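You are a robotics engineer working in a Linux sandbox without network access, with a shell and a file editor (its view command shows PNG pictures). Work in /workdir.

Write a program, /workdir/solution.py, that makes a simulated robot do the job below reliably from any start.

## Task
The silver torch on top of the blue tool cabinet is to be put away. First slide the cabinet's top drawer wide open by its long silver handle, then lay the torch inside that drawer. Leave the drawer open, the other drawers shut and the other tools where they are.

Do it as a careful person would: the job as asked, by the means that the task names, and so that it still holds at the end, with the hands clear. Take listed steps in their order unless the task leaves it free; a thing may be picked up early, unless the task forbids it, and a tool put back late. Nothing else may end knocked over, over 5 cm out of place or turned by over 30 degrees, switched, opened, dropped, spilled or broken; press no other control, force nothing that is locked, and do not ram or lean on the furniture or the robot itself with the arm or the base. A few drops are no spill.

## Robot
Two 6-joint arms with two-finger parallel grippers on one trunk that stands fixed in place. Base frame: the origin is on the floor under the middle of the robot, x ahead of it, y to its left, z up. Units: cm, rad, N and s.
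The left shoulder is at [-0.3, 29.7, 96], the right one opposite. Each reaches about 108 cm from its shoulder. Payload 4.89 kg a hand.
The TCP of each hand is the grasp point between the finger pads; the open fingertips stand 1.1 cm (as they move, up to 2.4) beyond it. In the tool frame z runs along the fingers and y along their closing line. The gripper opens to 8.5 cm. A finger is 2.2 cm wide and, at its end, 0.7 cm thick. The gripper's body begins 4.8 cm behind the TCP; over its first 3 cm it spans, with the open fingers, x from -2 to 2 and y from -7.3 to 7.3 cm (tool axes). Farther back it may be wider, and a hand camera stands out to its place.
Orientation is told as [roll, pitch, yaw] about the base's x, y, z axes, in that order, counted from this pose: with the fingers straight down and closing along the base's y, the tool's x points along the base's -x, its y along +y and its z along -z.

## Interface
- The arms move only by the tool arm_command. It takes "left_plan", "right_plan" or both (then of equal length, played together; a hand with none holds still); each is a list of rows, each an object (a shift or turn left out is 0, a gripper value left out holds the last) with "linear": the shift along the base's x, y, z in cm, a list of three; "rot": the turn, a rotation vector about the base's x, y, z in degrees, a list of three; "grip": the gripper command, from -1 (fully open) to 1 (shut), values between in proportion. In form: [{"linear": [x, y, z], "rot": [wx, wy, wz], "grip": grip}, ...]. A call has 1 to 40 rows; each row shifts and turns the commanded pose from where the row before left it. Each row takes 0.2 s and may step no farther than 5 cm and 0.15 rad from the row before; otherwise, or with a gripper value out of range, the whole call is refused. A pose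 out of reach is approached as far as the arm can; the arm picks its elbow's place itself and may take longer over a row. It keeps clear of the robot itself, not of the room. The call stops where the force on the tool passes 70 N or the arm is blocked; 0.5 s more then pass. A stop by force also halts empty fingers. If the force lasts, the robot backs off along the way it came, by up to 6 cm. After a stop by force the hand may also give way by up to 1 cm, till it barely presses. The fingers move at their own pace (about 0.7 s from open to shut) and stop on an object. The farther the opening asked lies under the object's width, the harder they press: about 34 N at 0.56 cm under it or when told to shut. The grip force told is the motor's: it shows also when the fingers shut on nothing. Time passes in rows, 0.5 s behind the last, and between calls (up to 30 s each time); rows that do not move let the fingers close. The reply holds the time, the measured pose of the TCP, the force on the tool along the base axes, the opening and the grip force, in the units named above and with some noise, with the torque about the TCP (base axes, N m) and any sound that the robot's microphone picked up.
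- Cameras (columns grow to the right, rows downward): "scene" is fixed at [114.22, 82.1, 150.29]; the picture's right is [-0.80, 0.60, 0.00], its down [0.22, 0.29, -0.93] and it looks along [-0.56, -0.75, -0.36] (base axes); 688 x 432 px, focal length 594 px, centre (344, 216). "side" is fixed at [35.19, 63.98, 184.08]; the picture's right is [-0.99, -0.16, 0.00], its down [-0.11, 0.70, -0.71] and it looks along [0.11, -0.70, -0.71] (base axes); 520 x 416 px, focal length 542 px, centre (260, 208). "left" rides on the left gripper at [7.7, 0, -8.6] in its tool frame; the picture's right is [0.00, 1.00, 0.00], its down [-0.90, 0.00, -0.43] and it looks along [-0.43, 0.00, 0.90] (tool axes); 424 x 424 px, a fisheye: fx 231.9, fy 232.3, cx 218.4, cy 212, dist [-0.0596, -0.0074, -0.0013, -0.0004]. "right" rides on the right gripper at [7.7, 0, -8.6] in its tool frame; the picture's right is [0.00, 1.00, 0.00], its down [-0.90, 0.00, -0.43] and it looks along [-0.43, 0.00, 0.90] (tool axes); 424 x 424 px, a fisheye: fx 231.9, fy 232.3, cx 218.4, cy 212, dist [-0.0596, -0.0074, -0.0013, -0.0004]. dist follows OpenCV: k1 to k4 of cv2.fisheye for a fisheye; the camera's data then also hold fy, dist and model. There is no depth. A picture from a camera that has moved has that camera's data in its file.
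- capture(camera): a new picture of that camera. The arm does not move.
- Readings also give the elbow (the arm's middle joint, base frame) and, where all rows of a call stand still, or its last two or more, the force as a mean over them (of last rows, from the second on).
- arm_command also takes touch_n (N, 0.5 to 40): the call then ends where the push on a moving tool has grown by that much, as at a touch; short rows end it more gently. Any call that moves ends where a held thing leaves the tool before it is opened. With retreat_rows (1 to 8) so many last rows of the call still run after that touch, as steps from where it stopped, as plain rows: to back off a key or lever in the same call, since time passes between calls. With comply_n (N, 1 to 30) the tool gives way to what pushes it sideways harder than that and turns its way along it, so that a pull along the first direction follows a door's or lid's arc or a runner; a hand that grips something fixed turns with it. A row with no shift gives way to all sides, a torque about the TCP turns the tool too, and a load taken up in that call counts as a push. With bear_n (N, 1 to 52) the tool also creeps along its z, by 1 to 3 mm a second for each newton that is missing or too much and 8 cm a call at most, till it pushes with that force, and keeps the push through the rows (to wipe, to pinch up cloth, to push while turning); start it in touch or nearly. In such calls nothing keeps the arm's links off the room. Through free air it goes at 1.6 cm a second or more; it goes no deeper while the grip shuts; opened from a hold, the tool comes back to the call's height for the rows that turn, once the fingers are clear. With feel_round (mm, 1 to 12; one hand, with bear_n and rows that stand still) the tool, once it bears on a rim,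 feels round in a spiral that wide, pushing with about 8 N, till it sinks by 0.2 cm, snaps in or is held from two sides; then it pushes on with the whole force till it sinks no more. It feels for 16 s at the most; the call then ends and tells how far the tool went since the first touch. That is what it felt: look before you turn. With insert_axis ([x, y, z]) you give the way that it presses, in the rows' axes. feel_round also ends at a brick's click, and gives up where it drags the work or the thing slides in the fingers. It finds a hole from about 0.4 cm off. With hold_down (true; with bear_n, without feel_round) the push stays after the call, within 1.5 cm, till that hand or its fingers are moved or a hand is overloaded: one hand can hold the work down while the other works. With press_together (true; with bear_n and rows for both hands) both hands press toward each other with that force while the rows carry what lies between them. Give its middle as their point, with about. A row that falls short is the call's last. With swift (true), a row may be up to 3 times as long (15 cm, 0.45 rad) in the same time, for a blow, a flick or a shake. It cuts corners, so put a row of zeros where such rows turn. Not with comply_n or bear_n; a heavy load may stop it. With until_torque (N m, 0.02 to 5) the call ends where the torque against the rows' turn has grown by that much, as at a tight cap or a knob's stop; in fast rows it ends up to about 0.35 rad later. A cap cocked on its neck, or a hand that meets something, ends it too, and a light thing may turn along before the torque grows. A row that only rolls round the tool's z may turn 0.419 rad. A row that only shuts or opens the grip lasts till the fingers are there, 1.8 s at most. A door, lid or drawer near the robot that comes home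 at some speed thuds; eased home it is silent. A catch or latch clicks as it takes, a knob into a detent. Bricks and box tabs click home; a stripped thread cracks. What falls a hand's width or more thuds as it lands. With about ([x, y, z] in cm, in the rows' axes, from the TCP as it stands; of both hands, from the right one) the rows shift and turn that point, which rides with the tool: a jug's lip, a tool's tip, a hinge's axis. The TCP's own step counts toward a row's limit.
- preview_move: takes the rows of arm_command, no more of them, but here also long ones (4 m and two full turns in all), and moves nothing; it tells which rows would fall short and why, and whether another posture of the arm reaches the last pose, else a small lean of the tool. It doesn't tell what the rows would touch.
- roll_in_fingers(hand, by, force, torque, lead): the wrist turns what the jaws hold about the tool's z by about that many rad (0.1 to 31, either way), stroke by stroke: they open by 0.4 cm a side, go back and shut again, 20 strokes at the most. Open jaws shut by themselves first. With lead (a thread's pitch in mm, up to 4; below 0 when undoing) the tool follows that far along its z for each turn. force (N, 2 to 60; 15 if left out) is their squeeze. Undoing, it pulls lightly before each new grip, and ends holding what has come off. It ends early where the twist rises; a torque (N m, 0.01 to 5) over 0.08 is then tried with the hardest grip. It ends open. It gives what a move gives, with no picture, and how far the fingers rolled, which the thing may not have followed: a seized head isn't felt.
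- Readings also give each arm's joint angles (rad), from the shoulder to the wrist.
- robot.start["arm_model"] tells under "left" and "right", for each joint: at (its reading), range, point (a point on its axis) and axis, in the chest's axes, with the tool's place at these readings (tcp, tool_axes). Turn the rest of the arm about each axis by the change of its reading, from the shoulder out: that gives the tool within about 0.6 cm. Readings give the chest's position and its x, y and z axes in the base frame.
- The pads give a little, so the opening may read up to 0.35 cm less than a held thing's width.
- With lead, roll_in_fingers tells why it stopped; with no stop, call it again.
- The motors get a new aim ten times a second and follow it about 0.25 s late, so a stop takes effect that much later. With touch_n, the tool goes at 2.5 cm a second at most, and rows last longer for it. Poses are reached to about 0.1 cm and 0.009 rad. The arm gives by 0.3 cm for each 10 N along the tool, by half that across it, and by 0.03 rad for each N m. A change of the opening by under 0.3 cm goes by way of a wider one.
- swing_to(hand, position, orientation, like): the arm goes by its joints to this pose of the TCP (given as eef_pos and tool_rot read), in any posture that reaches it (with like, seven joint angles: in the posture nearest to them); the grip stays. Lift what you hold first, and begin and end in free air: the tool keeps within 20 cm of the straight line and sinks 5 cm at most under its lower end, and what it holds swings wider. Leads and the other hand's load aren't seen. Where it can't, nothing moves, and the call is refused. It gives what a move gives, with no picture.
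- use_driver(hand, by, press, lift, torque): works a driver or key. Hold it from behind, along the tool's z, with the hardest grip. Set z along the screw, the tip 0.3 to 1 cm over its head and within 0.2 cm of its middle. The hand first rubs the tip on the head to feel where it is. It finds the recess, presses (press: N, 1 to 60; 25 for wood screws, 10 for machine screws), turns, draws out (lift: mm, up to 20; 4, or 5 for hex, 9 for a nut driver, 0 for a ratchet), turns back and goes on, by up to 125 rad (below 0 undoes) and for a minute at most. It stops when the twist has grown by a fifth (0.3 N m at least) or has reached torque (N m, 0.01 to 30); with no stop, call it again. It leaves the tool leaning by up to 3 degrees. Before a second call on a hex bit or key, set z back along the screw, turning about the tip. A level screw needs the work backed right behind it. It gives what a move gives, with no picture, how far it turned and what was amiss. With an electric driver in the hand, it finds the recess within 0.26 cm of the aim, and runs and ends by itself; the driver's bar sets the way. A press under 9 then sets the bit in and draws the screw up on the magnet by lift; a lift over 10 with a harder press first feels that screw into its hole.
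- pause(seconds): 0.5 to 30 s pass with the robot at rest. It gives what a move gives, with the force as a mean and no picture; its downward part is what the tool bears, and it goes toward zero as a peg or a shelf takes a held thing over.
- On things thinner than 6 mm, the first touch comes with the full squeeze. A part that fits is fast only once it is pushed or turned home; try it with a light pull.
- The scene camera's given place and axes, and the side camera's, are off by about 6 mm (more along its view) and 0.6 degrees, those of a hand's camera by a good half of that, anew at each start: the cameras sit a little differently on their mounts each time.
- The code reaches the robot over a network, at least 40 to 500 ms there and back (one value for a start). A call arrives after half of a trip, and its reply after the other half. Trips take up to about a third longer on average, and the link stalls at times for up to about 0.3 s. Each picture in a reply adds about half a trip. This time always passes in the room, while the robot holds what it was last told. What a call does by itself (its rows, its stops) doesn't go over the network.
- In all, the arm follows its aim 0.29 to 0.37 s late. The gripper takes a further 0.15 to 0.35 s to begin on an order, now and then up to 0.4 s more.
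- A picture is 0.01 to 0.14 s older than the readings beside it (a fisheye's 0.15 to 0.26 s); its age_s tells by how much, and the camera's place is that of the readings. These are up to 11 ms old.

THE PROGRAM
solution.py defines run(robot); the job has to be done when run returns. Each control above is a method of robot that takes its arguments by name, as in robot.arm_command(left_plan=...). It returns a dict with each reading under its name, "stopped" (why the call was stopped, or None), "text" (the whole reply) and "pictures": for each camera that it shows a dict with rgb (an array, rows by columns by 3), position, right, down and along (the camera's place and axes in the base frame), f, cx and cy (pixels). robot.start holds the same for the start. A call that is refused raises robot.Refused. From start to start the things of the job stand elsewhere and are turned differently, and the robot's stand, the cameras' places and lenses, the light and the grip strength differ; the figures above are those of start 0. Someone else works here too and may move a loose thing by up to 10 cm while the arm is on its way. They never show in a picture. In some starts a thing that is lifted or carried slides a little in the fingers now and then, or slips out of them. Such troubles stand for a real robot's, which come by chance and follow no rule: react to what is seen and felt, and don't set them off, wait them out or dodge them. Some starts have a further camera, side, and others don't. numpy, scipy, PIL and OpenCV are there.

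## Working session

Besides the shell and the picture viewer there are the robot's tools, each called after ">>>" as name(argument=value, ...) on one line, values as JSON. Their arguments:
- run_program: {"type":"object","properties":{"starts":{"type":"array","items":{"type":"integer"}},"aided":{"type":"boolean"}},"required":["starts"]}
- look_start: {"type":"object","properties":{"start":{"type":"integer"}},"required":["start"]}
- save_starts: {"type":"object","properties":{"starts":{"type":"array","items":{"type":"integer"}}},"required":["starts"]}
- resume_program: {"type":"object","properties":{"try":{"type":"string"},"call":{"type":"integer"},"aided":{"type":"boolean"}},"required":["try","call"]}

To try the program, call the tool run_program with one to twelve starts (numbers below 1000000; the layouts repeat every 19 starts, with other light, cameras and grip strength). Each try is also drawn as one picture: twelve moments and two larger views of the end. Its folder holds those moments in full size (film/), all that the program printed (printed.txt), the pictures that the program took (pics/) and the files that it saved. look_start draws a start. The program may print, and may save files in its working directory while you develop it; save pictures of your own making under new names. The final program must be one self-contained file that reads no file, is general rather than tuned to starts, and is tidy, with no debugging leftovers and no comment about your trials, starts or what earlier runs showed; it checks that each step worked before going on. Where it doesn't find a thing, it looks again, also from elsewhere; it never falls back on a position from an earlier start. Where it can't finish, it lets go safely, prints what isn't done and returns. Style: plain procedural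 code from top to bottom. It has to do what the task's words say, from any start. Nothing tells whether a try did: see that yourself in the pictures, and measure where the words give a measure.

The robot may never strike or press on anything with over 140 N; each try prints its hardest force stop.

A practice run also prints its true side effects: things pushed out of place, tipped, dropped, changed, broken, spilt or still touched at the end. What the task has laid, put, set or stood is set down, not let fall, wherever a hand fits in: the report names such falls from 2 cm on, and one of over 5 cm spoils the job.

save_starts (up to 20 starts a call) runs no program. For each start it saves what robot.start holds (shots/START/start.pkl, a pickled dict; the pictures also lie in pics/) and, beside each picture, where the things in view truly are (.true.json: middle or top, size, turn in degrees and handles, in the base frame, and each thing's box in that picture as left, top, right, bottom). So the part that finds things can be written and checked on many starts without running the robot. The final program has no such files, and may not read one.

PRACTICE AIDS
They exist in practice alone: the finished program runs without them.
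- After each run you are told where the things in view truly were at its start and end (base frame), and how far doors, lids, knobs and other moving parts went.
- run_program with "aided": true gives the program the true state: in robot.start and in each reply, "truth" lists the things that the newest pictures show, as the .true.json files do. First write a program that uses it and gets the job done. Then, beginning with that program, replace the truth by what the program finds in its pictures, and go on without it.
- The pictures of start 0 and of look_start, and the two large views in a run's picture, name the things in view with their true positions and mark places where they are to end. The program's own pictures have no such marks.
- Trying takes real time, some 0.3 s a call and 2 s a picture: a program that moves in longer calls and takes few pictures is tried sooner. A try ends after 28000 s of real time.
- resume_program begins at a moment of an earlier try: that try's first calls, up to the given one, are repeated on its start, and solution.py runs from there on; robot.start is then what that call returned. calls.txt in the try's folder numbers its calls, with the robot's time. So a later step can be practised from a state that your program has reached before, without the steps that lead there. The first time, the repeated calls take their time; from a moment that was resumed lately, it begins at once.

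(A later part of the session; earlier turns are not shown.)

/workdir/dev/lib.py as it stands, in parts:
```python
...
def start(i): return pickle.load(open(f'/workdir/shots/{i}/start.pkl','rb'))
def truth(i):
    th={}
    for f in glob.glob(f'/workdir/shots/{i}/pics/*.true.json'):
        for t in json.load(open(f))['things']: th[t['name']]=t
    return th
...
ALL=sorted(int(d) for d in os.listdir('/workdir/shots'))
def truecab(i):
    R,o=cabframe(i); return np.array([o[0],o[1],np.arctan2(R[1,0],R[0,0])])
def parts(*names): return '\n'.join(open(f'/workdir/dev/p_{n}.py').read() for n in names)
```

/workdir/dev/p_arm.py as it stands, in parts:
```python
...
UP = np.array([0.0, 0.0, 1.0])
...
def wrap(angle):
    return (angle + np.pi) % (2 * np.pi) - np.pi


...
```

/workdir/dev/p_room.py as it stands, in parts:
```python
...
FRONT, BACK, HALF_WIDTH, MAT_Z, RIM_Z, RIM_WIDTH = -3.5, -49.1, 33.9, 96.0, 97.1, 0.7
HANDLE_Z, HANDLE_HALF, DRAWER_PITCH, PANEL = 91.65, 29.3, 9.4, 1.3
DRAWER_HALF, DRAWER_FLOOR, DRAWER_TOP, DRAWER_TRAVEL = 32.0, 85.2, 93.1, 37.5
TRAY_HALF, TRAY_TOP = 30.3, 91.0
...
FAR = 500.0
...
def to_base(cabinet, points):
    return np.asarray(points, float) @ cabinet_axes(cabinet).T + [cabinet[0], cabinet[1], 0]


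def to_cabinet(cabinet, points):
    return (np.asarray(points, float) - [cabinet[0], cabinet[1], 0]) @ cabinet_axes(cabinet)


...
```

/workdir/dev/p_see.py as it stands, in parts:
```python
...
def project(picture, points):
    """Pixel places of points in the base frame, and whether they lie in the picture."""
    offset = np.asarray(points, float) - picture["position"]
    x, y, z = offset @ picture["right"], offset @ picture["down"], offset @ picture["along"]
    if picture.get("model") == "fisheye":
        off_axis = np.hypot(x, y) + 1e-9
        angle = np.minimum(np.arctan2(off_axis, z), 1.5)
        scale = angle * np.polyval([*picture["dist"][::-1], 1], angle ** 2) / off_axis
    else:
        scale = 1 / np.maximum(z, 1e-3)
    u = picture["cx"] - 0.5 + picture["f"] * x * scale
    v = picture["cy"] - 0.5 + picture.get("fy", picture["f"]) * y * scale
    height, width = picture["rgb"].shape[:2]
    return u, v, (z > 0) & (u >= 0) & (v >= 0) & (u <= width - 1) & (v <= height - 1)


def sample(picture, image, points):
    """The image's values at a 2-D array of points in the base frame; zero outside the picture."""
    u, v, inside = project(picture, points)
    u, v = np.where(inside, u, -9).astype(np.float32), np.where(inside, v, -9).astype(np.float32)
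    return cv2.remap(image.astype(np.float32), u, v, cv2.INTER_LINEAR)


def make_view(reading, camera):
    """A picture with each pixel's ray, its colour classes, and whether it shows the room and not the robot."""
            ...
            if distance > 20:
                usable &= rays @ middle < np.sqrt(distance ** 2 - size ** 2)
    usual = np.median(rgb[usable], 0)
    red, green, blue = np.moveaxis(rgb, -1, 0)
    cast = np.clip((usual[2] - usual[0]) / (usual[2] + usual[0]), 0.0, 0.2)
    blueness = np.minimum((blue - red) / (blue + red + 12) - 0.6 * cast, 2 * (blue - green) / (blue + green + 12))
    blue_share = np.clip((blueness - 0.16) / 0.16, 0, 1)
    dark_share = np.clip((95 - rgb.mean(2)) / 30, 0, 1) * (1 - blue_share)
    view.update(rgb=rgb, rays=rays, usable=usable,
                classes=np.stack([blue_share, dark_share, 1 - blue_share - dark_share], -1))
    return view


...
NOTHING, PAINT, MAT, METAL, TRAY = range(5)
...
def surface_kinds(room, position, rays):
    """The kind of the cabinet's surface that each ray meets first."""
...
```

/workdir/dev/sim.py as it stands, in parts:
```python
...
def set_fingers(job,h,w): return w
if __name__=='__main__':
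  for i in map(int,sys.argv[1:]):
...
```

```bash
cd /workdir; ls runs; ls runs/007_start0; cat dev/m5.py; python3 -c "
import pickle
c,r,room,t=pickle.load(open('runs/007_start0/view05.pkl','rb'))
print(c,room); 
import json
for x in t: print(x)
print(r['truth'])
"; nproc
```

```text
002_start17
003_start7
006_start0
006_start10
006_start12
006_start17
007_start0
007_start10
007_start12
007_start17
calls.txt
film
film.png
pics
printed.txt
solution.py
view01.pkl
view02.pkl
view03.pkl
view04.pkl
view05.pkl
view06.pkl
from lib import *
im=Image.new('RGB',(1200,640))
for k,(i,n) in enumerate(((0,6),(10,5),(12,6),(17,6))):
    c,r,room,_=pickle.load(open(f'../runs/007_start{i}/view0{n}.pkl','rb')); t=[t for t in r['truth'] if t['name']=='torch'][0]
    a=np.radians(t['yaw']);u=np.array([np.cos(a),np.sin(a),0]);v=np.array([-u[1],u[0],0])
    U,V=np.meshgrid(np.arange(-12,12,.04),np.arange(-6.4,6.4,.04)); P=np.array([*t['centre'][:2],97.9])+U[...,None]*(u+[0,0,.045])+V[...,None]*v
    im.paste(grid(warp(r['pictures'][c],P)[0],-12,-6.4,.04,.04,1),(600*(k%2),320*(k//2)))
im.save('z.png')
right {'cabinet': array([70.50694068, -6.93104439,  2.35787226]), 'pulled': 37.5}
{'name': 'top tool cabinet drawer', 'centre': [82.1, -18.4, 87.2], 'handles': [[70.6, -6.9, 91.2]], 'moves': 'slides', 'axis': [-0.71, 0.71, 0.0], 'now': 0.0, 'shut_open': [0.0, 37.5]}
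{'name': 'torch', 'centre': [71.1, -32.6, 98.2], 'size': [16.7, 4.4, 4.4], 'yaw': -23.0, 'tilt': 0, 'foot_top_z': [96.0, 100.4], 'handles': [[68.9, -31.7, 97.8]]}
[{'name': 'top tool cabinet drawer', 'centre': [55.6, 8.1, 87.2], 'handles': [[44.0, 19.6, 91.2]], 'moves': 'slides', 'axis': [-0.71, 0.71, 0.0], 'now': 37.5, 'shut_open': [0.0, 37.5]}, {'name': 'torch', 'centre': [71.1, -32.6, 98.2], 'size': [16.7, 4.4, 4.4], 'yaw': -23.0, 'tilt': 0, 'foot_top_z': [96.0, 100.4], 'handles': [[68.9, -31.7, 97.8]]}, {'name': 'top tool cabinet drawer inside', 'top': [61.9, 1.7, 85.2], 'size': [60.0, 40.2], 'yaw': -135.0}, {'name': 'hex key set', 'centre': [92.9, -32.1, 97.4], 'size': [10.5, 3.6, 2.8], 'yaw': 35.0, 'tilt': 0, 'foot_top_z': [96.0, 98.8]}, {'name': 'spanner', 'centre': [94.1, -9.2, 96.4], 'size': [17.4, 3.0, 0.9], 'yaw': -35.0, 'tilt': 1, 'foot_top_z': [95.8, 96.9], 'handles': [[94.1, -9.3, 96.4]]}, {'name': 'duct tape', 'centre': [105.4, -24.7, 98.4], 'size': [11.5, 11.5, 4.8], 'yaw': -45.0, 'tilt': 0, 'foot_top_z': [96.0, 100.8]}, {'name': 'second tool cabinet drawer', 'centre': [82.1, -18.4, 77.9], 'handles': [[70.6, -6.9, 81.9]], 'moves': 'slides', 'axis': [-0.71, 0.71, 0.0], 'now': 0.0, 'shut_open': [0.0, 37.5]}]
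2
```

View /workdir/dev/z.png

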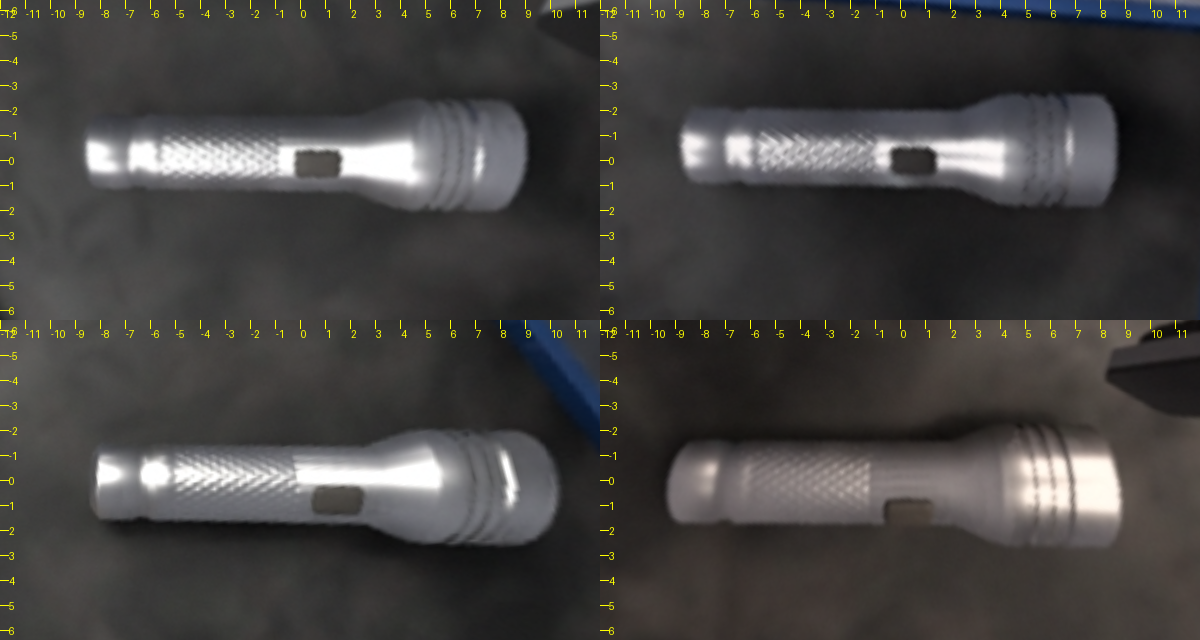

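```bash
cd /workdir/dev; cat > p_spot.py <<'EOF'

# ---------------------------------------------------------------- finding the torch
# A torch's place is (x, y, turn, floor) in the cabinet frame: its middle, the way its head points,
# and the height of the surface under it.

TORCH_HALF, BARREL, HEAD = 8.35, 1.5, 2.2


def torch_axis(torch, stations):
    """Points on the torch's axis, so far from its middle towards the head. The wide head lies higher."""
    slope = (HEAD - BARREL) / (2 * TORCH_HALF)
    middle = np.array([torch[0], torch[1], torch[3] + (HEAD + BARREL) / 2])
    return middle + np.multiply.outer(stations, [np.cos(torch[2]), np.sin(torch[2]), slope])


def torch_outline(torch, eye):
    """Points on the torch's outline as seen from the eye, and the outward direction at each."""
    stations = np.linspace(-TORCH_HALF, TORCH_HALF, 36)
    radii = np.interp(stations, [2.3, 4.5], [BARREL, HEAD])
    axis = torch_axis(torch, stations)
    along = (axis[-1] - axis[0]) / np.linalg.norm(axis[-1] - axis[0])
    across = np.cross(along, eye - axis[0])
    across /= np.linalg.norm(across)
    near = np.cross(across, along)
    points = [axis[1:-1] + side * radii[1:-1, None] * across for side in (1, -1)]
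    outward = [np.tile(side * across, (len(axis) - 2, 1)) for side in (1, -1)]
    rim = np.linspace(-0.7, 0.7, 7)[:, None]
    for end, out in ((0, -along), (-1, along)):
        edge = -near if (eye - axis[end]) @ out > 0 else near
        points.append(axis[end] + radii[end] * (np.sin(rim) * across + np.cos(rim) * edge))
        outward.append(np.tile(out, (len(rim), 1)))
    return np.concatenate(points), np.concatenate(outward)


def outline_steps(view, cabinet, torch):
    """By how much the picture gets lighter inwards across each point of the outline; zero where it is hidden."""
    eye = to_cabinet(cabinet, view["position"])
    points, outward = torch_outline(torch, eye)
    step = max(0.2, 1.2 * np.linalg.norm(points[0] - eye) / view["f"])
    pairs = to_base(cabinet, [points - step * outward, points + step * outward])
    inner, outer = sample(view, view["lightness"], pairs)
    return (inner - outer) * (sample(view, view["usable"], pairs).min(0) > 0.99)


def fit_torch(view, cabinet, torch):
    """Shift and turn a torch to where its outline fits best. Also gives the share of it that is then seen."""
    def placed(change):
        return torch + np.append(change * [1, 1, 0.12], 0)

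    result = minimize(lambda change: -np.tanh(outline_steps(view, cabinet, placed(change)) / 0.2).mean(), np.zeros(3),
                      method="Nelder-Mead", options={"initial_simplex": 0.6 * np.vstack([np.zeros(3), np.eye(3)]),
                                                     "maxfev": 90, "xatol": 0.02, "fatol": np.inf})
    steps = outline_steps(view, cabinet, placed(result.x))
    return placed(result.x), np.clip(steps / 0.1, -1, 1).mean()


def surfaces(room):
    """Where the torch may lie: the low and high corners and the height of the cabinet's top and the open drawer."""
    inset = np.array([RIM_WIDTH, RIM_WIDTH])
    return [([BACK, -HALF_WIDTH] + inset, [FRONT, HALF_WIDTH] - inset, MAT_Z),
            (np.array([FRONT - 3, -TRAY_HALF]), np.array([FRONT + room["pulled"] - PANEL, TRAY_HALF]), DRAWER_FLOOR)]


def torch_guesses(view, cabinet, low, high, floor):
    """Places on a surface where the edges in the view run most like the torch's outline."""
    cell = 0.3
    x, y = np.meshgrid(np.arange(low[0], high[0], cell), np.arange(low[1], high[1], cell))
    plane = to_base(cabinet, np.stack([x, y, 0 * x + floor + BARREL], -1))
    lightness = sample(view, view["lightness"], plane)
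    seen = cv2.erode(sample(view, view["usable"], plane), np.ones((3, 3))) > 0.99
    rise = np.stack(np.gradient(lightness)[::-1], -1)
    rise = cv2.GaussianBlur(rise * (seen / (np.linalg.norm(rise, axis=-1) + 0.05))[..., None], (0, 0), 1.0)
    guesses = []
    for turn in np.radians(np.arange(0, 360, 6)):
        points, outward = torch_outline([0, 0, turn, 0], FAR * UP)
        shape = np.zeros((63, 63, 2), np.float32)
        np.add.at(shape, tuple(np.rint(points[:, 1::-1] / cell + 31).astype(int).T), -outward[:, :2])
        score = sum(cv2.filter2D(rise[..., k], -1, shape[..., k], borderType=cv2.BORDER_CONSTANT) for k in (0, 1))
        best = np.unravel_index(score.argmax(), score.shape)
        guesses.append((score[best], np.array([x[best], y[best], turn, floor])))
    distinct = []
    for _, guess in sorted(guesses, key=lambda guess: -guess[0]):
        if all(torch_shift(guess, kept) > 3 for kept in distinct):
            distinct.append(guess)
    return distinct[:4]


def torch_shift(a, b):
    """How far the ends of the torch lie apart between two places."""
    ends = [-TORCH_HALF, TORCH_HALF]
    return np.linalg.norm(torch_axis(a, ends) - torch_axis(b, ends), axis=1).max()


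def spot_torch(view, room):
    """The torch's place in a view, or None."""
    fits = [fit_torch(view, room["cabinet"], guess) for surface in surfaces(room)
            for guess in torch_guesses(view, room["cabinet"], *surface)]
    fits.sort(key=lambda fit: -fit[1])
    return fits
EOF
python3 - <<'EOF'
s=open('p_see.py').read()
s=s.replace("view.update(rgb=rgb, rays=rays, usable=usable,","view.update(rgb=rgb, rays=rays, usable=usable, camera=camera, lightness=np.log(rgb.min(2) + 20),")
open('p_see.py','w').write(s)
EOF
cat > t5.py <<'EOF'
from lib import *
import sys
exec(parts('head','arm','room','see','spot'))
def truetorch(things,cab):
    t=[t for t in things if t['name']=='torch']
    if not t: return None
    t=t[0];p=to_cabinet(cab,t['centre']); return np.array([p[0],p[1],np.radians(t['yaw'])-cab[2],96. if p[2]>93 else 85.2])
def report(tag,view,room,tt):
    t=time.time();fits=spot_torch(view,room);t=time.time()-t
    if tt is None: print(tag,'no truth',[round(f[1],2) for f in fits[:3]]);return
    pts,_=torch_outline(tt,to_cabinet(room['cabinet'],view['position']))
    vis=sample(view,view['usable'],to_base(room['cabinet'],pts)[None]).mean()
    good=[f for f in fits if torch_shift(f[0],tt)<3]; bad=[f for f in fits if np.hypot(*(f[0]-tt)[:2])>5]; flip=[f for f in fits if np.hypot(*(f[0]-tt)[:2])<=5 and torch_shift(f[0],tt)>=3]
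    d=np.linalg.norm(to_base(room['cabinet'],torch_axis(tt,0))-view['position'])
    e=''
    if good:
        g=good[0][0]-tt;c,s=np.cos(tt[2]),np.sin(tt[2]); e=f'q {good[0][1]:.2f} along {g[0]*c+g[1]*s:5.2f} across {-g[0]*s+g[1]*c:5.2f} yaw {np.degrees(wrap(g[2])):5.1f}'
    print(tag,f'vis {vis:.2f} d {d:.0f}',e,'| flip',[round(float(f[1]),2) for f in flip[:1]],'bad',[(round(float(f[1]),2),int(f[0][3])) for f in bad[:1]],f'{t:.1f}s', '' if good and good[0] is fits[0] else '  <<<')
if __name__=='__main__':
  if sys.argv[1]=='starts':
    for i in ALL[:int(sys.argv[2])]:
        r=start(i);cab=truecab(i);tt=truetorch(truth(i).values(),cab)
        for c in ('left','right','side'):
            if c in r['pictures']:
                v=make_view(r,c)
                if tt is not None and sample(v,v['usable'],to_base(cab,torch_axis(tt,[-7,0,7]))[None]).mean()>0.5: report(f'{i} {c}',v,dict(cabinet=cab,pulled=5),tt)
  else:
    for f in sorted(sum([glob.glob(a) for a in sys.argv[1:]],[])):
        c,r,room,st=pickle.load(open(f,'rb'))
        if room is None or room['pulled']<5: room=dict(room,pulled=5)
        report(f[8:],make_view(r,c),room,truetorch(r['truth'],room['cabinet']))
EOF
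python3 t5.py '../runs/007_*/view*.pkl'; python3 t5.py starts 40
```

```text
007_start0/view01.pkl vis 0.65 d 44 q 0.65 along  0.09 across  0.37 yaw   0.9 | flip [] bad [(0.84, 85)] 1.6s   <<<
007_start0/view02.pkl vis 1.00 d 41 q 1.00 along  0.41 across -0.05 yaw   0.7 | flip [0.8] bad [(0.79, 85)] 1.5s 
007_start0/view03.pkl vis 0.49 d 56 q 0.43 along  0.36 across  0.33 yaw   3.1 | flip [] bad [(0.68, 96)] 1.4s   <<<
007_start0/view04.pkl vis 0.77 d 37 q 0.73 along  0.16 across -0.26 yaw   2.1 | flip [0.68] bad [(0.59, 85)] 1.4s 
007_start0/view05.pkl vis 1.00 d 26 q 0.97 along  0.28 across -0.24 yaw   0.8 | flip [0.75] bad [(0.58, 96)] 1.6s 
007_start0/view06.pkl vis 1.00 d 20 q 0.93 along -0.28 across -0.25 yaw   0.4 | flip [0.57] bad [(0.59, 96)] 1.9s 
007_start10/view01.pkl vis 0.15 d 53  | flip [] bad [(0.64, 96)] 1.9s   <<<
007_start10/view02.pkl vis 1.00 d 52 q 0.99 along -0.50 across  0.37 yaw  -0.0 | flip [0.84] bad [(0.71, 85)] 1.7s 
007_start10/view03.pkl vis 0.17 d 67  | flip [] bad [(0.72, 96)] 1.7s   <<<
007_start10/view04.pkl vis 0.58 d 39 q 0.55 along  0.88 across -0.50 yaw   0.5 | flip [] bad [(0.64, 85)] 1.8s   <<<
007_start10/view05.pkl vis 1.00 d 26 q 1.00 along -0.06 across -0.51 yaw   0.7 | flip [0.77] bad [(0.52, 96)] 1.9s 
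007_start10/view06.pkl vis 0.94 d 20 q 0.78 along -0.00 across  0.11 yaw   1.1 | flip [0.73] bad [(0.26, 85)] 1.7s 
007_start12/view01.pkl vis 1.00 d 46 q 0.97 along -0.06 across  0.15 yaw  -0.3 | flip [0.82] bad [(0.76, 85)] 1.7s 
007_start12/view02.pkl vis 0.16 d 46  | flip [] bad [(0.81, 85)] 1.7s   <<<
007_start12/view03.pkl vis 1.00 d 56 q 1.00 along  0.30 across  0.93 yaw   1.6 | flip [0.74] bad [(0.63, 96)] 1.6s 
007_start12/view04.pkl vis 1.00 d 39 q 1.00 along  0.04 across  0.10 yaw   0.3 | flip [0.77] bad [(0.57, 96)] 1.8s 
007_start12/view05.pkl vis 1.00 d 26 q 1.00 along -0.18 across  0.13 yaw   0.5 | flip [0.76] bad [(0.56, 96)] 1.9s 
007_start12/view06.pkl vis 1.00 d 20 q 0.93 along  2.17 across  0.25 yaw   0.5 | flip [0.64] bad [(0.58, 96)] 1.7s 
007_start17/view01.pkl vis 1.00 d 50 q 1.00 along  0.56 across  0.02 yaw   0.8 | flip [0.77] bad [(0.56, 96)] 1.4s 
007_start17/view02.pkl vis 1.00 d 50 q 1.00 along -0.07 across  0.84 yaw   0.4 | flip [0.78] bad [(0.75, 85)] 1.8s 
007_start17/view03.pkl vis 0.17 d 65  | flip [] bad [(0.55, 96)] 2.0s   <<<
007_start17/view04.pkl vis 1.00 d 38 q 1.00 along  0.05 across  0.64 yaw   0.4 | flip [0.75] bad [(0.57, 96)] 1.9s 
007_start17/view05.pkl vis 1.00 d 26 q 0.98 along  0.17 across  0.46 yaw   0.2 | flip [0.71] bad [(0.56, 96)] 1.9s 
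007_start17/view06.pkl vis 1.00 d 20 q 0.87 along  0.56 across  0.21 yaw   1.5 | flip [0.75] bad [(0.05, 85)] 1.9s 
0 right vis 1.00 d 46 q 0.73 along  2.25 across -0.20 yaw   2.0 | flip [0.78] bad [(0.71, 85)] 1.7s   <<<
0 side vis 1.00 d 134 q 0.99 along  0.70 across  0.09 yaw  -0.5 | flip [0.74] bad [(0.92, 85)] 1.6s 
1 side vis 1.00 d 150 q 0.90 along  0.82 across  2.28 yaw   0.2 | flip [0.88] bad [(0.83, 85)] 1.3s 
2 side vis 1.00 d 149 q 0.87 along  0.90 across  0.75 yaw   1.8 | flip [0.65] bad [(0.92, 85)] 1.7s   <<<
3 right vis 1.00 d 50 q 1.00 along -0.37 across -0.00 yaw   0.7 | flip [0.79] bad [(0.68, 85)] 1.8s 
3 side vis 1.00 d 134 q 0.95 along  1.13 across  0.39 yaw   0.1 | flip [0.8] bad [(0.72, 85)] 1.2s 
4 side vis 1.00 d 133 q 1.00 along  0.02 across  0.36 yaw   0.6 | flip [0.74] bad [(0.84, 85)] 1.2s 
5 side vis 1.00 d 137 q 0.99 along  1.10 across  0.38 yaw   1.3 | flip [0.83] bad [(0.66, 85)] 1.4s 
6 right vis 0.77 d 49 q 0.73 along  0.49 across -0.04 yaw   1.7 | flip [0.6] bad [(0.82, 85)] 1.5s   <<<
6 side vis 1.00 d 121 q 1.00 along  0.11 across  0.38 yaw   0.7 | flip [0.88] bad [(0.75, 85)] 1.4s 
7 right vis 0.58 d 59 q 0.61 along -0.57 across -0.26 yaw  -2.8 | flip [0.5] bad [(0.93, 85)] 1.6s   <<<
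7 side vis 1.00 d 135 q 0.96 along  0.25 across  0.49 yaw   0.7 | flip [0.82] bad [(0.88, 85)] 1.5s 
8 side vis 1.00 d 136 q 1.00 along  0.90 across -1.80 yaw  -0.0 | flip [0.85] bad [(0.77, 85)] 1.4s 
9 right vis 1.00 d 48 q 0.80 along -1.40 across  0.03 yaw  -0.3 | flip [0.62] bad [(0.58, 96)] 1.5s 
9 side vis 1.00 d 124 q 0.97 along  0.89 across  0.75 yaw   2.1 | flip [0.84] bad [(0.76, 85)] 1.9s 
10 side vis 1.00 d 127 q 1.00 along -1.29 across -1.14 yaw  -0.1 | flip [0.99] bad [(0.48, 85)] 2.1s 
11 side vis 1.00 d 126 q 0.98 along  2.40 across -0.19 yaw  -0.8 | flip [0.8] bad [(0.78, 85)] 1.5s 
12 right vis 1.00 d 51 q 1.00 along  0.14 across  0.88 yaw   1.7 | flip [0.78] bad [(0.94, 85)] 1.5s 
12 side vis 1.00 d 163 q 0.92 along  1.63 across  0.13 yaw  -1.5 | flip [0.85] bad [(0.79, 85)] 1.3s 
13 right vis 1.00 d 55 q 1.00 along -0.23 across -0.09 yaw   1.1 | flip [0.68] bad [(0.69, 85)] 1.2s 
13 side vis 1.00 d 142 q 1.00 along  1.08 across  0.64 yaw  -0.1 | flip [0.76] bad [(0.93, 85)] 1.2s 
14 side vis 1.00 d 169 q 1.00 along -0.14 across -1.54 yaw   1.8 | flip [0.83] bad [(0.74, 85)] 1.6s 
15 left vis 0.84 d 84 q 0.63 along -0.10 across -0.01 yaw   0.5 | flip [0.42] bad [(0.93, 85)] 1.3s   <<<
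15 side vis 1.00 d 151 q 0.99 along  0.04 across -0.27 yaw   1.3 | flip [0.54] bad [(0.8, 85)] 1.1s 
16 side vis 1.00 d 129 q 0.99 along  0.16 across -0.44 yaw   1.2 | flip [0.6] bad [(0.72, 85)] 1.8s 
17 side vis 1.00 d 165 q 1.00 along -0.23 across  0.24 yaw   0.5 | flip [0.72] bad [(0.94, 85)] 1.1s 
18 side vis 1.00 d 175 q 1.00 along -0.53 across -0.71 yaw   0.4 | flip [0.68] bad [(0.92, 85)] 1.2s 
19 left vis 0.59 d 67 q 0.56 along  0.68 across -0.43 yaw  -1.3 | flip [0.51] bad [(0.92, 85)] 1.3s   <<<
19 right vis 0.56 d 52 q 0.54 along  0.71 across  0.17 yaw  -0.1 | flip [0.49] bad [(0.92, 85)] 1.3s   <<<
19 side vis 1.00 d 126 q 0.70 along -0.69 across -0.77 yaw  -1.6 | flip [0.89] bad [(0.82, 85)] 1.2s   <<<
20 side vis 1.00 d 161 q 0.97 along  1.50 across  0.09 yaw   1.6 | flip [0.86] bad [(0.53, 85)] 1.5s 
21 right vis 0.52 d 56 q 0.46 along  0.15 across -0.72 yaw  -3.9 | flip [0.4] bad [(0.77, 85)] 1.2s   <<<
21 side vis 1.00 d 145 q 0.88 along  0.19 across -0.09 yaw   0.4 | flip [0.82] bad [(0.8, 85)] 1.2s 
22 right vis 0.64 d 57 q 0.63 along -0.22 across  0.51 yaw  -0.3 | flip [0.52] bad [(0.92, 85)] 1.4s   <<<
22 side vis 1.00 d 136 q 0.98 along  1.51 across  0.49 yaw   0.2 | flip [0.75] bad [(0.74, 85)] 1.1s 
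23 side vis 1.00 d 138 q 0.99 along -0.57 across -0.02 yaw   0.5 | flip [0.81] bad [(0.82, 85)] 1.2s 
24 left vis 0.56 d 77 q 0.49 along -0.19 across  1.09 yaw   0.3 | flip [0.56] bad [(0.91, 85)] 1.1s   <<<
24 right vis 0.92 d 48 q 0.88 along  0.01 across  0.18 yaw   2.4 | flip [0.75] bad [(0.45, 85)] 1.2s 
24 side vis 1.00 d 172 q 1.00 along  0.65 across  0.42 yaw   1.6 | flip [0.84] bad [(0.86, 85)] 1.3s 
25 right vis 0.75 d 50 q 0.72 along  0.45 across  0.20 yaw   2.4 | flip [0.56] bad [(0.85, 85)] 1.4s   <<<
25 side vis 1.00 d 128 q 1.00 along  0.14 across  0.18 yaw  -1.5 | flip [0.86] bad [(0.48, 85)] 1.3s 
26 right vis 0.76 d 60 q 0.73 along  0.38 across  0.31 yaw  -0.1 | flip [0.64] bad [(0.92, 85)] 1.0s   <<<
26 side vis 1.00 d 137 q 0.98 along  1.43 across  0.84 yaw   1.9 | flip [0.88] bad [(0.81, 85)] 1.0s 
27 side vis 1.00 d 175 q 1.00 along -0.49 across  0.08 yaw  -1.7 | flip [0.82] bad [(0.87, 85)] 1.1s 
28 right vis 1.00 d 43 q 0.81 along -1.30 across -0.01 yaw   0.6 | flip [0.62] bad [(0.62, 85)] 1.0s 
28 side vis 1.00 d 137 q 1.00 along  0.84 across  2.28 yaw   1.9 | flip [0.95] bad [(0.75, 85)] 1.0s 
29 side vis 1.00 d 125 q 1.00 along  0.68 across  0.41 yaw  -0.2 | flip [0.88] bad [(0.84, 85)] 1.0s 
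30 side vis 1.00 d 132 q 0.99 along -0.16 across  0.20 yaw   0.7 | flip [0.79] bad [(0.84, 85)] 1.0s 
31 right vis 1.00 d 40 q 1.00 along  0.57 across  0.36 yaw   0.2 | flip [0.72] bad [(0.79, 85)] 1.1s 
31 side vis 1.00 d 137 q 1.00 along  0.15 across -1.38 yaw  -0.5 | flip [0.76] bad [(0.92, 85)] 1.0s 
32 side vis 1.00 d 129 q 1.00 along -0.67 across -1.81 yaw   0.8 | flip [0.8] bad [(0.65, 85)] 1.0s 
33 side vis 1.00 d 135 q 1.00 along -0.01 across -0.38 yaw   1.3 | flip [0.86] bad [(0.66, 85)] 1.0s 
34 side vis 1.00 d 211 q 1.00 along -0.87 across -0.08 yaw   1.7 | flip [0.81] bad [(0.93, 85)] 1.1s 
35 side vis 1.00 d 157 q 1.00 along  0.20 across -0.91 yaw   0.2 | flip [0.73] bad [(0.91, 85)] 1.0s 
36 side vis 1.00 d 198 q 1.00 along  0.72 across -1.73 yaw   1.2 | flip [0.55] bad [(0.96, 85)] 1.0s 
37 left vis 0.50 d 71  | flip [0.52] bad [(0.88, 85)] 1.1s   <<<
37 side vis 1.00 d 118 q 1.00 along -0.32 across  0.32 yaw   0.6 | flip [0.83] bad [(0.55, 85)] 1.0s 
38 right vis 1.00 d 54 q 0.97 along  0.14 across  0.30 yaw   1.0 | flip [0.9] bad [(0.92, 85)] 1.0s 
38 side vis 1.00 d 136 q 1.00 along  0.64 across -0.52 yaw   0.1 | flip [0.88] bad [(0.91, 85)] 1.1s 
1010 right vis 0.59 d 45 q 0.59 along  0.49 across -0.64 yaw  -2.2 | flip [0.51] bad [(0.78, 85)] 1.0s   <<<
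1010 side vis 1.00 d 141 q 0.99 along -0.88 across -0.46 yaw   3.3 | flip [0.87] bad [(0.84, 85)] 1.0s 
```

```bash
cd /workdir/dev; cat > p_spot.py <<'EOF'

# ---------------------------------------------------------------- finding the torch
# A torch's place is (x, y, turn, floor) in the cabinet frame: its middle, the way its head points,
# and the height of the surface under it.

TORCH_HALF, BARREL, HEAD = 8.35, 1.5, 2.2


def torch_axis(torch, stations):
    """Points on the torch's axis, so far from its middle towards the head. The wide head lies higher."""
    slope = (HEAD - BARREL) / (2 * TORCH_HALF)
    middle = np.array([torch[0], torch[1], torch[3] + (HEAD + BARREL) / 2])
    return middle + np.multiply.outer(stations, [np.cos(torch[2]), np.sin(torch[2]), slope])


def torch_shift(a, b):
    """How far the torch's ends lie apart between two places."""
    ends = [-TORCH_HALF, TORCH_HALF]
    return np.linalg.norm(torch_axis(a, ends) - torch_axis(b, ends), axis=1).max()


def torch_outline(torch, eye):
    """The outline as seen from the eye, in eight stretches of ten points; and the outward direction at each."""
    stations = np.linspace(0.4 - TORCH_HALF, TORCH_HALF - 0.4, 30)
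    radii = np.interp(stations, [2.3, 4.5], [BARREL, HEAD])[:, None]
    tail, head = torch_axis(torch, [-TORCH_HALF, TORCH_HALF])
    along = (head - tail) / np.linalg.norm(head - tail)
    across = np.cross(along, eye - tail)
    across /= np.linalg.norm(across)
    near = np.cross(across, along)
    points = [torch_axis(torch, stations) + side * radii * across for side in (1, -1)]
    outward = [np.tile(side * across, (30, 1)) for side in (1, -1)]
    rim = np.linspace(-0.7, 0.7, 10)[:, None]
    for end, radius, out in ((tail, BARREL, -along), (head, HEAD, along)):
        edge = -near if (eye - end) @ out > 0 else near
        points.append(end + radius * (np.sin(rim) * across + np.cos(rim) * edge))
        outward.append(np.tile(out, (10, 1)))
    return np.concatenate(points), np.concatenate(outward)


def outline_steps(view, cabinet, torch):
    """By how much the picture gets lighter inwards across each point of the outline; zero where it is hidden."""
    eye = to_cabinet(cabinet, view["position"])
    points, outward = torch_outline(torch, eye)
    step = max(0.25, 1.2 * np.linalg.norm(points[0] - eye) / view["f"])
    pairs = to_base(cabinet, [points - step * outward, points + step * outward])
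    inner, outer = sample(view, view["lightness"], pairs)
    return (inner - outer) * (sample(view, view["usable"], pairs).min(0) > 0.99)


def fit_torch(view, cabinet, torch):
    """Shift and turn a torch to where its outline fits best. Also tells how clearly it then shows, up to 1."""
    c, s = np.cos(torch[2]), np.sin(torch[2])

    def placed(change):
        return torch + change @ np.array([[c, s, 0, 0], [-s, c, 0, 0], [0, 0, 0.12, 0]])

    def misfit(change):
        return -np.tanh(outline_steps(view, cabinet, placed(change)) / 0.2).mean()

    change = np.zeros(3)
    for reach in (0.5, 0.2):
        change = min((change + [slide, 0, 0] for slide in np.arange(-3, 3.1, 0.25)), key=misfit)
        change = minimize(misfit, change, method="Nelder-Mead",
                          options={"initial_simplex": change + reach * np.vstack([np.zeros(3), np.eye(3)]),
                                   "maxfev": 40}).x
    stretches = np.clip(outline_steps(view, cabinet, placed(change)) / 0.1, -1, 1).reshape(8, 10).mean(1)
    return placed(change), np.sort(stretches)[:4].mean(), stretches


def torch_guesses(view, room, floor):
    """Places on the cabinet's top or in the drawer where the edges in the view run most like the torch's outline."""
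    if floor == MAT_Z:
        kind, back, front, half = MAT, BACK, FRONT, HALF_WIDTH
    else:
        kind, back, front, half = TRAY, FRONT - 6, FRONT + room["pulled"], TRAY_HALF
    cell = 0.3
    x, y = np.meshgrid(np.arange(back, front, cell), np.arange(-half, half, cell))
    plane = to_base(room["cabinet"], np.stack([x, y, 0 * x + floor + BARREL], -1))
    seen = cv2.erode(sample(view, view["usable"], plane), np.ones((3, 3))) > 0.99
    seen &= surface_kinds(room, view["position"], plane.reshape(-1, 3) - view["position"]).reshape(x.shape) == kind
    rise = np.stack(np.gradient(sample(view, view["lightness"], plane))[::-1], -1)
    rise = cv2.GaussianBlur(rise * (seen / (np.linalg.norm(rise, axis=-1) + 0.05))[..., None], (0, 0), 1.0)
    guesses = []
    for turn in np.radians(np.arange(0, 360, 6)):
        points, outward = torch_outline([0, 0, turn, 0], FAR * UP)
        shape = np.zeros((63, 63, 2), np.float32)
        np.add.at(shape, tuple(np.rint(points[:, 1::-1] / cell + 31).astype(int).T), -outward[:, :2])
        score = sum(cv2.filter2D(rise[..., k], -1, shape[..., k], borderType=cv2.BORDER_CONSTANT) for k in (0, 1))
        best = np.unravel_index(score.argmax(), score.shape)
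        guesses.append((score[best], np.array([x[best], y[best], turn, floor])))
    distinct = []
    for score, guess in sorted(guesses, key=lambda guess: -guess[0]):
        if score > 8 and all(torch_shift(guess, kept) > 3 for kept in distinct):
            distinct.append(guess)
    return distinct[:4]


def spot_torch(view, room):
    """The torch's place in a view, or None."""
    fits = [fit_torch(view, room["cabinet"], guess) for floor in (MAT_Z, DRAWER_FLOOR)
            for guess in torch_guesses(view, room, floor)]
    fits.sort(key=lambda fit: -fit[1])
    return fits
EOF
sed -i 's/dict(cabinet=cab,pulled=5)/dict(cabinet=cab,pulled=0)/; s/if room is None or room\[.pulled.\]<5: room=dict(room,pulled=5)/pass/' t5.py
python3 t5.py '../runs/007_*/view*.pkl'; python3 t5.py starts 60 | grep -v side
```

```text
007_start0/view01.pkl vis 0.63 d 44 q 0.25 along  0.24 across  0.32 yaw   0.5 | flip [] bad [(0.4, 96)] 1.6s   <<<
007_start0/view02.pkl vis 1.00 d 41 q 1.00 along  0.43 across -0.06 yaw   0.6 | flip [0.62] bad [(0.5, 96)] 1.6s 
007_start0/view03.pkl vis 0.49 d 56 q 0.00 along  1.32 across  0.30 yaw   2.5 | flip [] bad [(0.44, 96)] 1.8s   <<<
007_start0/view04.pkl vis 0.74 d 37 q 0.47 along  0.30 across -0.20 yaw   1.6 | flip [0.36] bad [(0.17, 96)] 1.3s 
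007_start0/view05.pkl vis 1.00 d 26 q 0.97 along  0.30 across -0.24 yaw   0.9 | flip [0.56] bad [(0.26, 96)] 1.7s 
007_start0/view06.pkl vis 1.00 d 20 q 0.92 along -0.21 across -0.22 yaw   0.3 | flip [0.54] bad [(0.22, 96)] 1.7s 
007_start10/view01.pkl vis 0.19 d 53  | flip [] bad [(0.41, 96)] 1.1s   <<<
007_start10/view02.pkl vis 1.00 d 52 q 0.98 along -0.52 across  0.35 yaw   0.3 | flip [0.69] bad [] 1.0s 
007_start10/view03.pkl vis 0.18 d 67  | flip [] bad [(0.4, 96)] 1.7s   <<<
007_start10/view04.pkl vis 0.57 d 39 q 0.17 along  0.78 across -0.50 yaw   0.6 | flip [] bad [(0.3, 85)] 1.9s   <<<
007_start10/view05.pkl vis 1.00 d 26 q 1.00 along -0.04 across -0.51 yaw   0.3 | flip [0.58] bad [(0.17, 96)] 1.5s 
007_start10/view06.pkl vis 0.91 d 20 q 0.75 along -0.42 across  0.15 yaw   0.9 | flip [0.48] bad [] 1.7s 
007_start12/view01.pkl vis 1.00 d 46 q 0.95 along -0.02 across  0.16 yaw  -0.5 | flip [0.65] bad [(0.17, 96)] 1.6s 
007_start12/view02.pkl vis 0.20 d 46  | flip [] bad [(0.13, 96)] 1.6s   <<<
007_start12/view03.pkl vis 1.00 d 56 q 1.00 along  0.28 across  0.95 yaw   1.7 | flip [0.62] bad [(0.53, 96)] 2.0s 
007_start12/view04.pkl vis 1.00 d 39 q 1.00 along  0.05 across  0.07 yaw   0.5 | flip [0.62] bad [(0.14, 96)] 2.0s 
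007_start12/view05.pkl vis 1.00 d 26 q 1.00 along -0.16 across  0.15 yaw   0.4 | flip [0.58] bad [(-0.03, 85)] 1.9s 
007_start12/view06.pkl vis 1.00 d 20 q 1.00 along  0.15 across  0.25 yaw   0.2 | flip [0.25] bad [(0.32, 96)] 2.2s 
007_start17/view01.pkl vis 1.00 d 50 q 1.00 along  0.56 across  0.02 yaw   0.6 | flip [0.53] bad [(0.33, 96)] 1.4s 
007_start17/view02.pkl vis 1.00 d 50 q 1.00 along -0.07 across  0.85 yaw   0.5 | flip [0.57] bad [(0.32, 96)] 1.4s 
007_start17/view03.pkl vis 0.20 d 65  | flip [] bad [(0.24, 96)] 2.6s   <<<
007_start17/view04.pkl vis 1.00 d 38 q 1.00 along  0.03 across  0.65 yaw   0.3 | flip [0.52] bad [(0.21, 96)] 2.7s 
007_start17/view05.pkl vis 1.00 d 26 q 0.99 along  0.14 across  0.46 yaw  -0.1 | flip [0.41] bad [(0.18, 96)] 1.9s 
007_start17/view06.pkl vis 1.00 d 20 q 0.98 along -0.45 across  0.16 yaw   1.2 | flip [0.54] bad [] 1.7s 
0 right vis 1.00 d 46 q 0.81 along  1.06 across -0.18 yaw   0.4 | flip [0.81] bad [(0.04, 96)] 1.8s   <<<
3 right vis 1.00 d 50 q 1.00 along -0.41 across  0.01 yaw   0.7 | flip [0.69] bad [(0.19, 96)] 1.7s 
6 right vis 0.74 d 49 q 0.38 along  1.52 across  0.08 yaw   3.0 | flip [0.2] bad [(0.31, 96)] 1.5s 
7 right vis 0.57 d 59 q 0.20 along -0.42 across -0.36 yaw  -2.9 | flip [0.13] bad [] 1.5s 
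9 right vis 1.00 d 48 q 1.00 along  0.40 across  0.07 yaw   0.4 | flip [0.33] bad [] 1.6s 
12 right vis 1.00 d 51 q 1.00 along  0.13 across  0.91 yaw   1.6 | flip [0.6] bad [(0.38, 96)] 1.7s 
13 right vis 1.00 d 55 q 1.00 along -0.15 across -0.06 yaw   1.1 | flip [0.49] bad [] 1.5s 
15 left vis 0.85 d 84 q 0.28 along -0.55 across  0.06 yaw   0.6 | flip [0.0] bad [(0.26, 96)] 1.2s 
19 left vis 0.58 d 67 q 0.15 along  1.59 across -0.58 yaw  -4.1 | flip [0.04] bad [(0.25, 96)] 1.1s   <<<
19 right vis 0.56 d 52 q 0.03 along  2.15 across  0.31 yaw   0.2 | flip [0.05] bad [(0.3, 96)] 1.2s   <<<
21 right vis 0.52 d 56 q 0.00 along  0.29 across -0.64 yaw  -4.2 | flip [0.03] bad [] 1.4s   <<<
22 right vis 0.62 d 57 q 0.23 along -0.23 across  0.61 yaw   0.8 | flip [0.09] bad [(0.4, 96)] 1.4s   <<<
24 left vis 0.55 d 77 q 0.05 along -0.51 across  0.41 yaw   6.8 | flip [0.08] bad [(0.26, 96)] 1.2s   <<<
24 right vis 0.90 d 48 q 0.70 along -0.29 across  0.15 yaw   1.7 | flip [0.58] bad [] 1.6s 
25 right vis 0.72 d 50 q 0.38 along  1.36 across  0.34 yaw   3.0 | flip [0.15] bad [(0.3, 96)] 1.6s 
26 right vis 0.74 d 60 q 0.43 along  0.43 across  0.24 yaw  -2.7 | flip [0.27] bad [] 1.8s 
28 right vis 1.00 d 43 q 1.00 along  0.13 across  0.01 yaw   0.7 | flip [0.47] bad [] 1.2s 
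31 right vis 1.00 d 40 q 1.00 along  0.62 across  0.38 yaw   0.3 | flip [0.55] bad [(0.27, 96)] 1.6s 
37 left vis 0.50 d 71  | flip [] bad [(0.45, 96)] 1.6s   <<<
38 right vis 0.99 d 54 q 0.92 along  0.16 across  0.31 yaw   1.0 | flip [0.82] bad [] 1.6s 
1010 right vis 0.58 d 45 q 0.15 along  0.62 across -0.57 yaw  -1.0 | flip [0.05] bad [(0.32, 96)] 1.6s   <<<
1012 left vis 0.60 d 76 q 0.20 along -0.17 across -0.97 yaw   6.2 | flip [0.23] bad [] 1.1s   <<<
1012 right vis 0.52 d 57 q 0.10 along  0.39 across -1.14 yaw  -1.6 | flip [0.24] bad [(0.1, 96)] 1.4s   <<<
1019 right vis 0.74 d 41 q 0.44 along -0.36 across  0.33 yaw   0.7 | flip [0.34] bad [] 1.8s 
1021 left vis 0.75 d 68 q 0.28 along -0.50 across  1.18 yaw   3.3 | flip [0.45] bad [] 1.8s   <<<
5000 right vis 0.73 d 49 q 0.45 along  0.16 across -0.26 yaw  -0.0 | flip [0.28] bad [(0.44, 96)] 1.6s 
5009 right vis 1.00 d 41 q 1.00 along  0.08 across  0.10 yaw   0.6 | flip [0.58] bad [(0.32, 96)] 1.5s 
70001 right vis 0.79 d 59 q 0.52 along  0.14 across  0.33 yaw   0.5 | flip [0.33] bad [] 1.3s 
70005 left vis 0.56 d 76 q 0.15 along  0.22 across -0.23 yaw  -0.4 | flip [0.17] bad [(0.49, 96)] 1.6s   <<<
70005 right vis 1.00 d 45 q 1.00 along -0.12 across  0.18 yaw   0.4 | flip [0.28] bad [(0.2, 96)] 1.6s 
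```

```bash
cd /workdir/dev; cat > m6.py <<'EOF'
from t5 import *
def tile(view,room,tt,fits=None):
    cab=room['cabinet'];c,s=np.cos(tt[2]),np.sin(tt[2])
    U,V=np.meshgrid(np.arange(-12,12,.05),np.arange(-6,6,.05))
    P=to_base(cab,np.stack([tt[0]+U*c-V*s,tt[1]+U*s+V*c,0*U+tt[3]+1.85],-1))
    rgb=view['rgb'].copy()
    big=cv2.resize(rgb,None,fx=4,fy=4,interpolation=cv2.INTER_CUBIC).clip(0,255)
    for f,col in zip((fits or [])[:1],((0,255,0),(255,0,0))):
        pts,_=torch_outline(f[0],to_cabinet(cab,view['position'])); u,v,_=project(view,to_base(cab,pts))
        for a,b in zip(u,v): big[int(np.clip(a*0+b*4+2,0,big.shape[0]-1)),int(np.clip(a*4+2,0,big.shape[1]-1))]=col
    u,v,_=project(view,P)
    return Image.fromarray(cv2.remap(big,(u*4+1.5).astype('f4'),(v*4+1.5).astype('f4'),cv2.INTER_LINEAR).astype('u1'))
if __name__=='__main__':
  im=Image.new('RGB',(960,480))
  for k,i in enumerate((0,38,3,24)):
    r=start(i);cab=truecab(i);tt=truetorch(truth(i).values(),cab);v=make_view(r,'right');room=dict(cabinet=cab,pulled=0)
    fits=spot_torch(v,room);print([np.round(f[2],1) for f in fits[:2]])
    im.paste(tile(v,room,tt,fits),(480*(k%2),240*(k//2)))
  im.save('z.png')
EOF
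python3 m6.py
```

```text
[array([1. , 1. , 0.2, 1. , 1. , 1. , 1. , 1. ], dtype=float32), array([1. , 1. , 1. , 1. , 1. , 1. , 1. , 0.2], dtype=float32)]
[array([1. , 1. , 1. , 1. , 1. , 1. , 0.7, 1. ], dtype=float32), array([1. , 1. , 1. , 1. , 1. , 1. , 0.7, 1. ], dtype=float32)]
[array([1., 1., 1., 1., 1., 1., 1., 1.], dtype=float32), array([1., 1., 1., 1., 1., 1., 1., 1.], dtype=float32)]
[array([1. , 1. , 1. , 0.9, 1. , 0.8, 0.8, 0.3], dtype=float32), array([1. , 1. , 1. , 0.9, 1. , 0.8, 0.8, 0.3], dtype=float32)]
```

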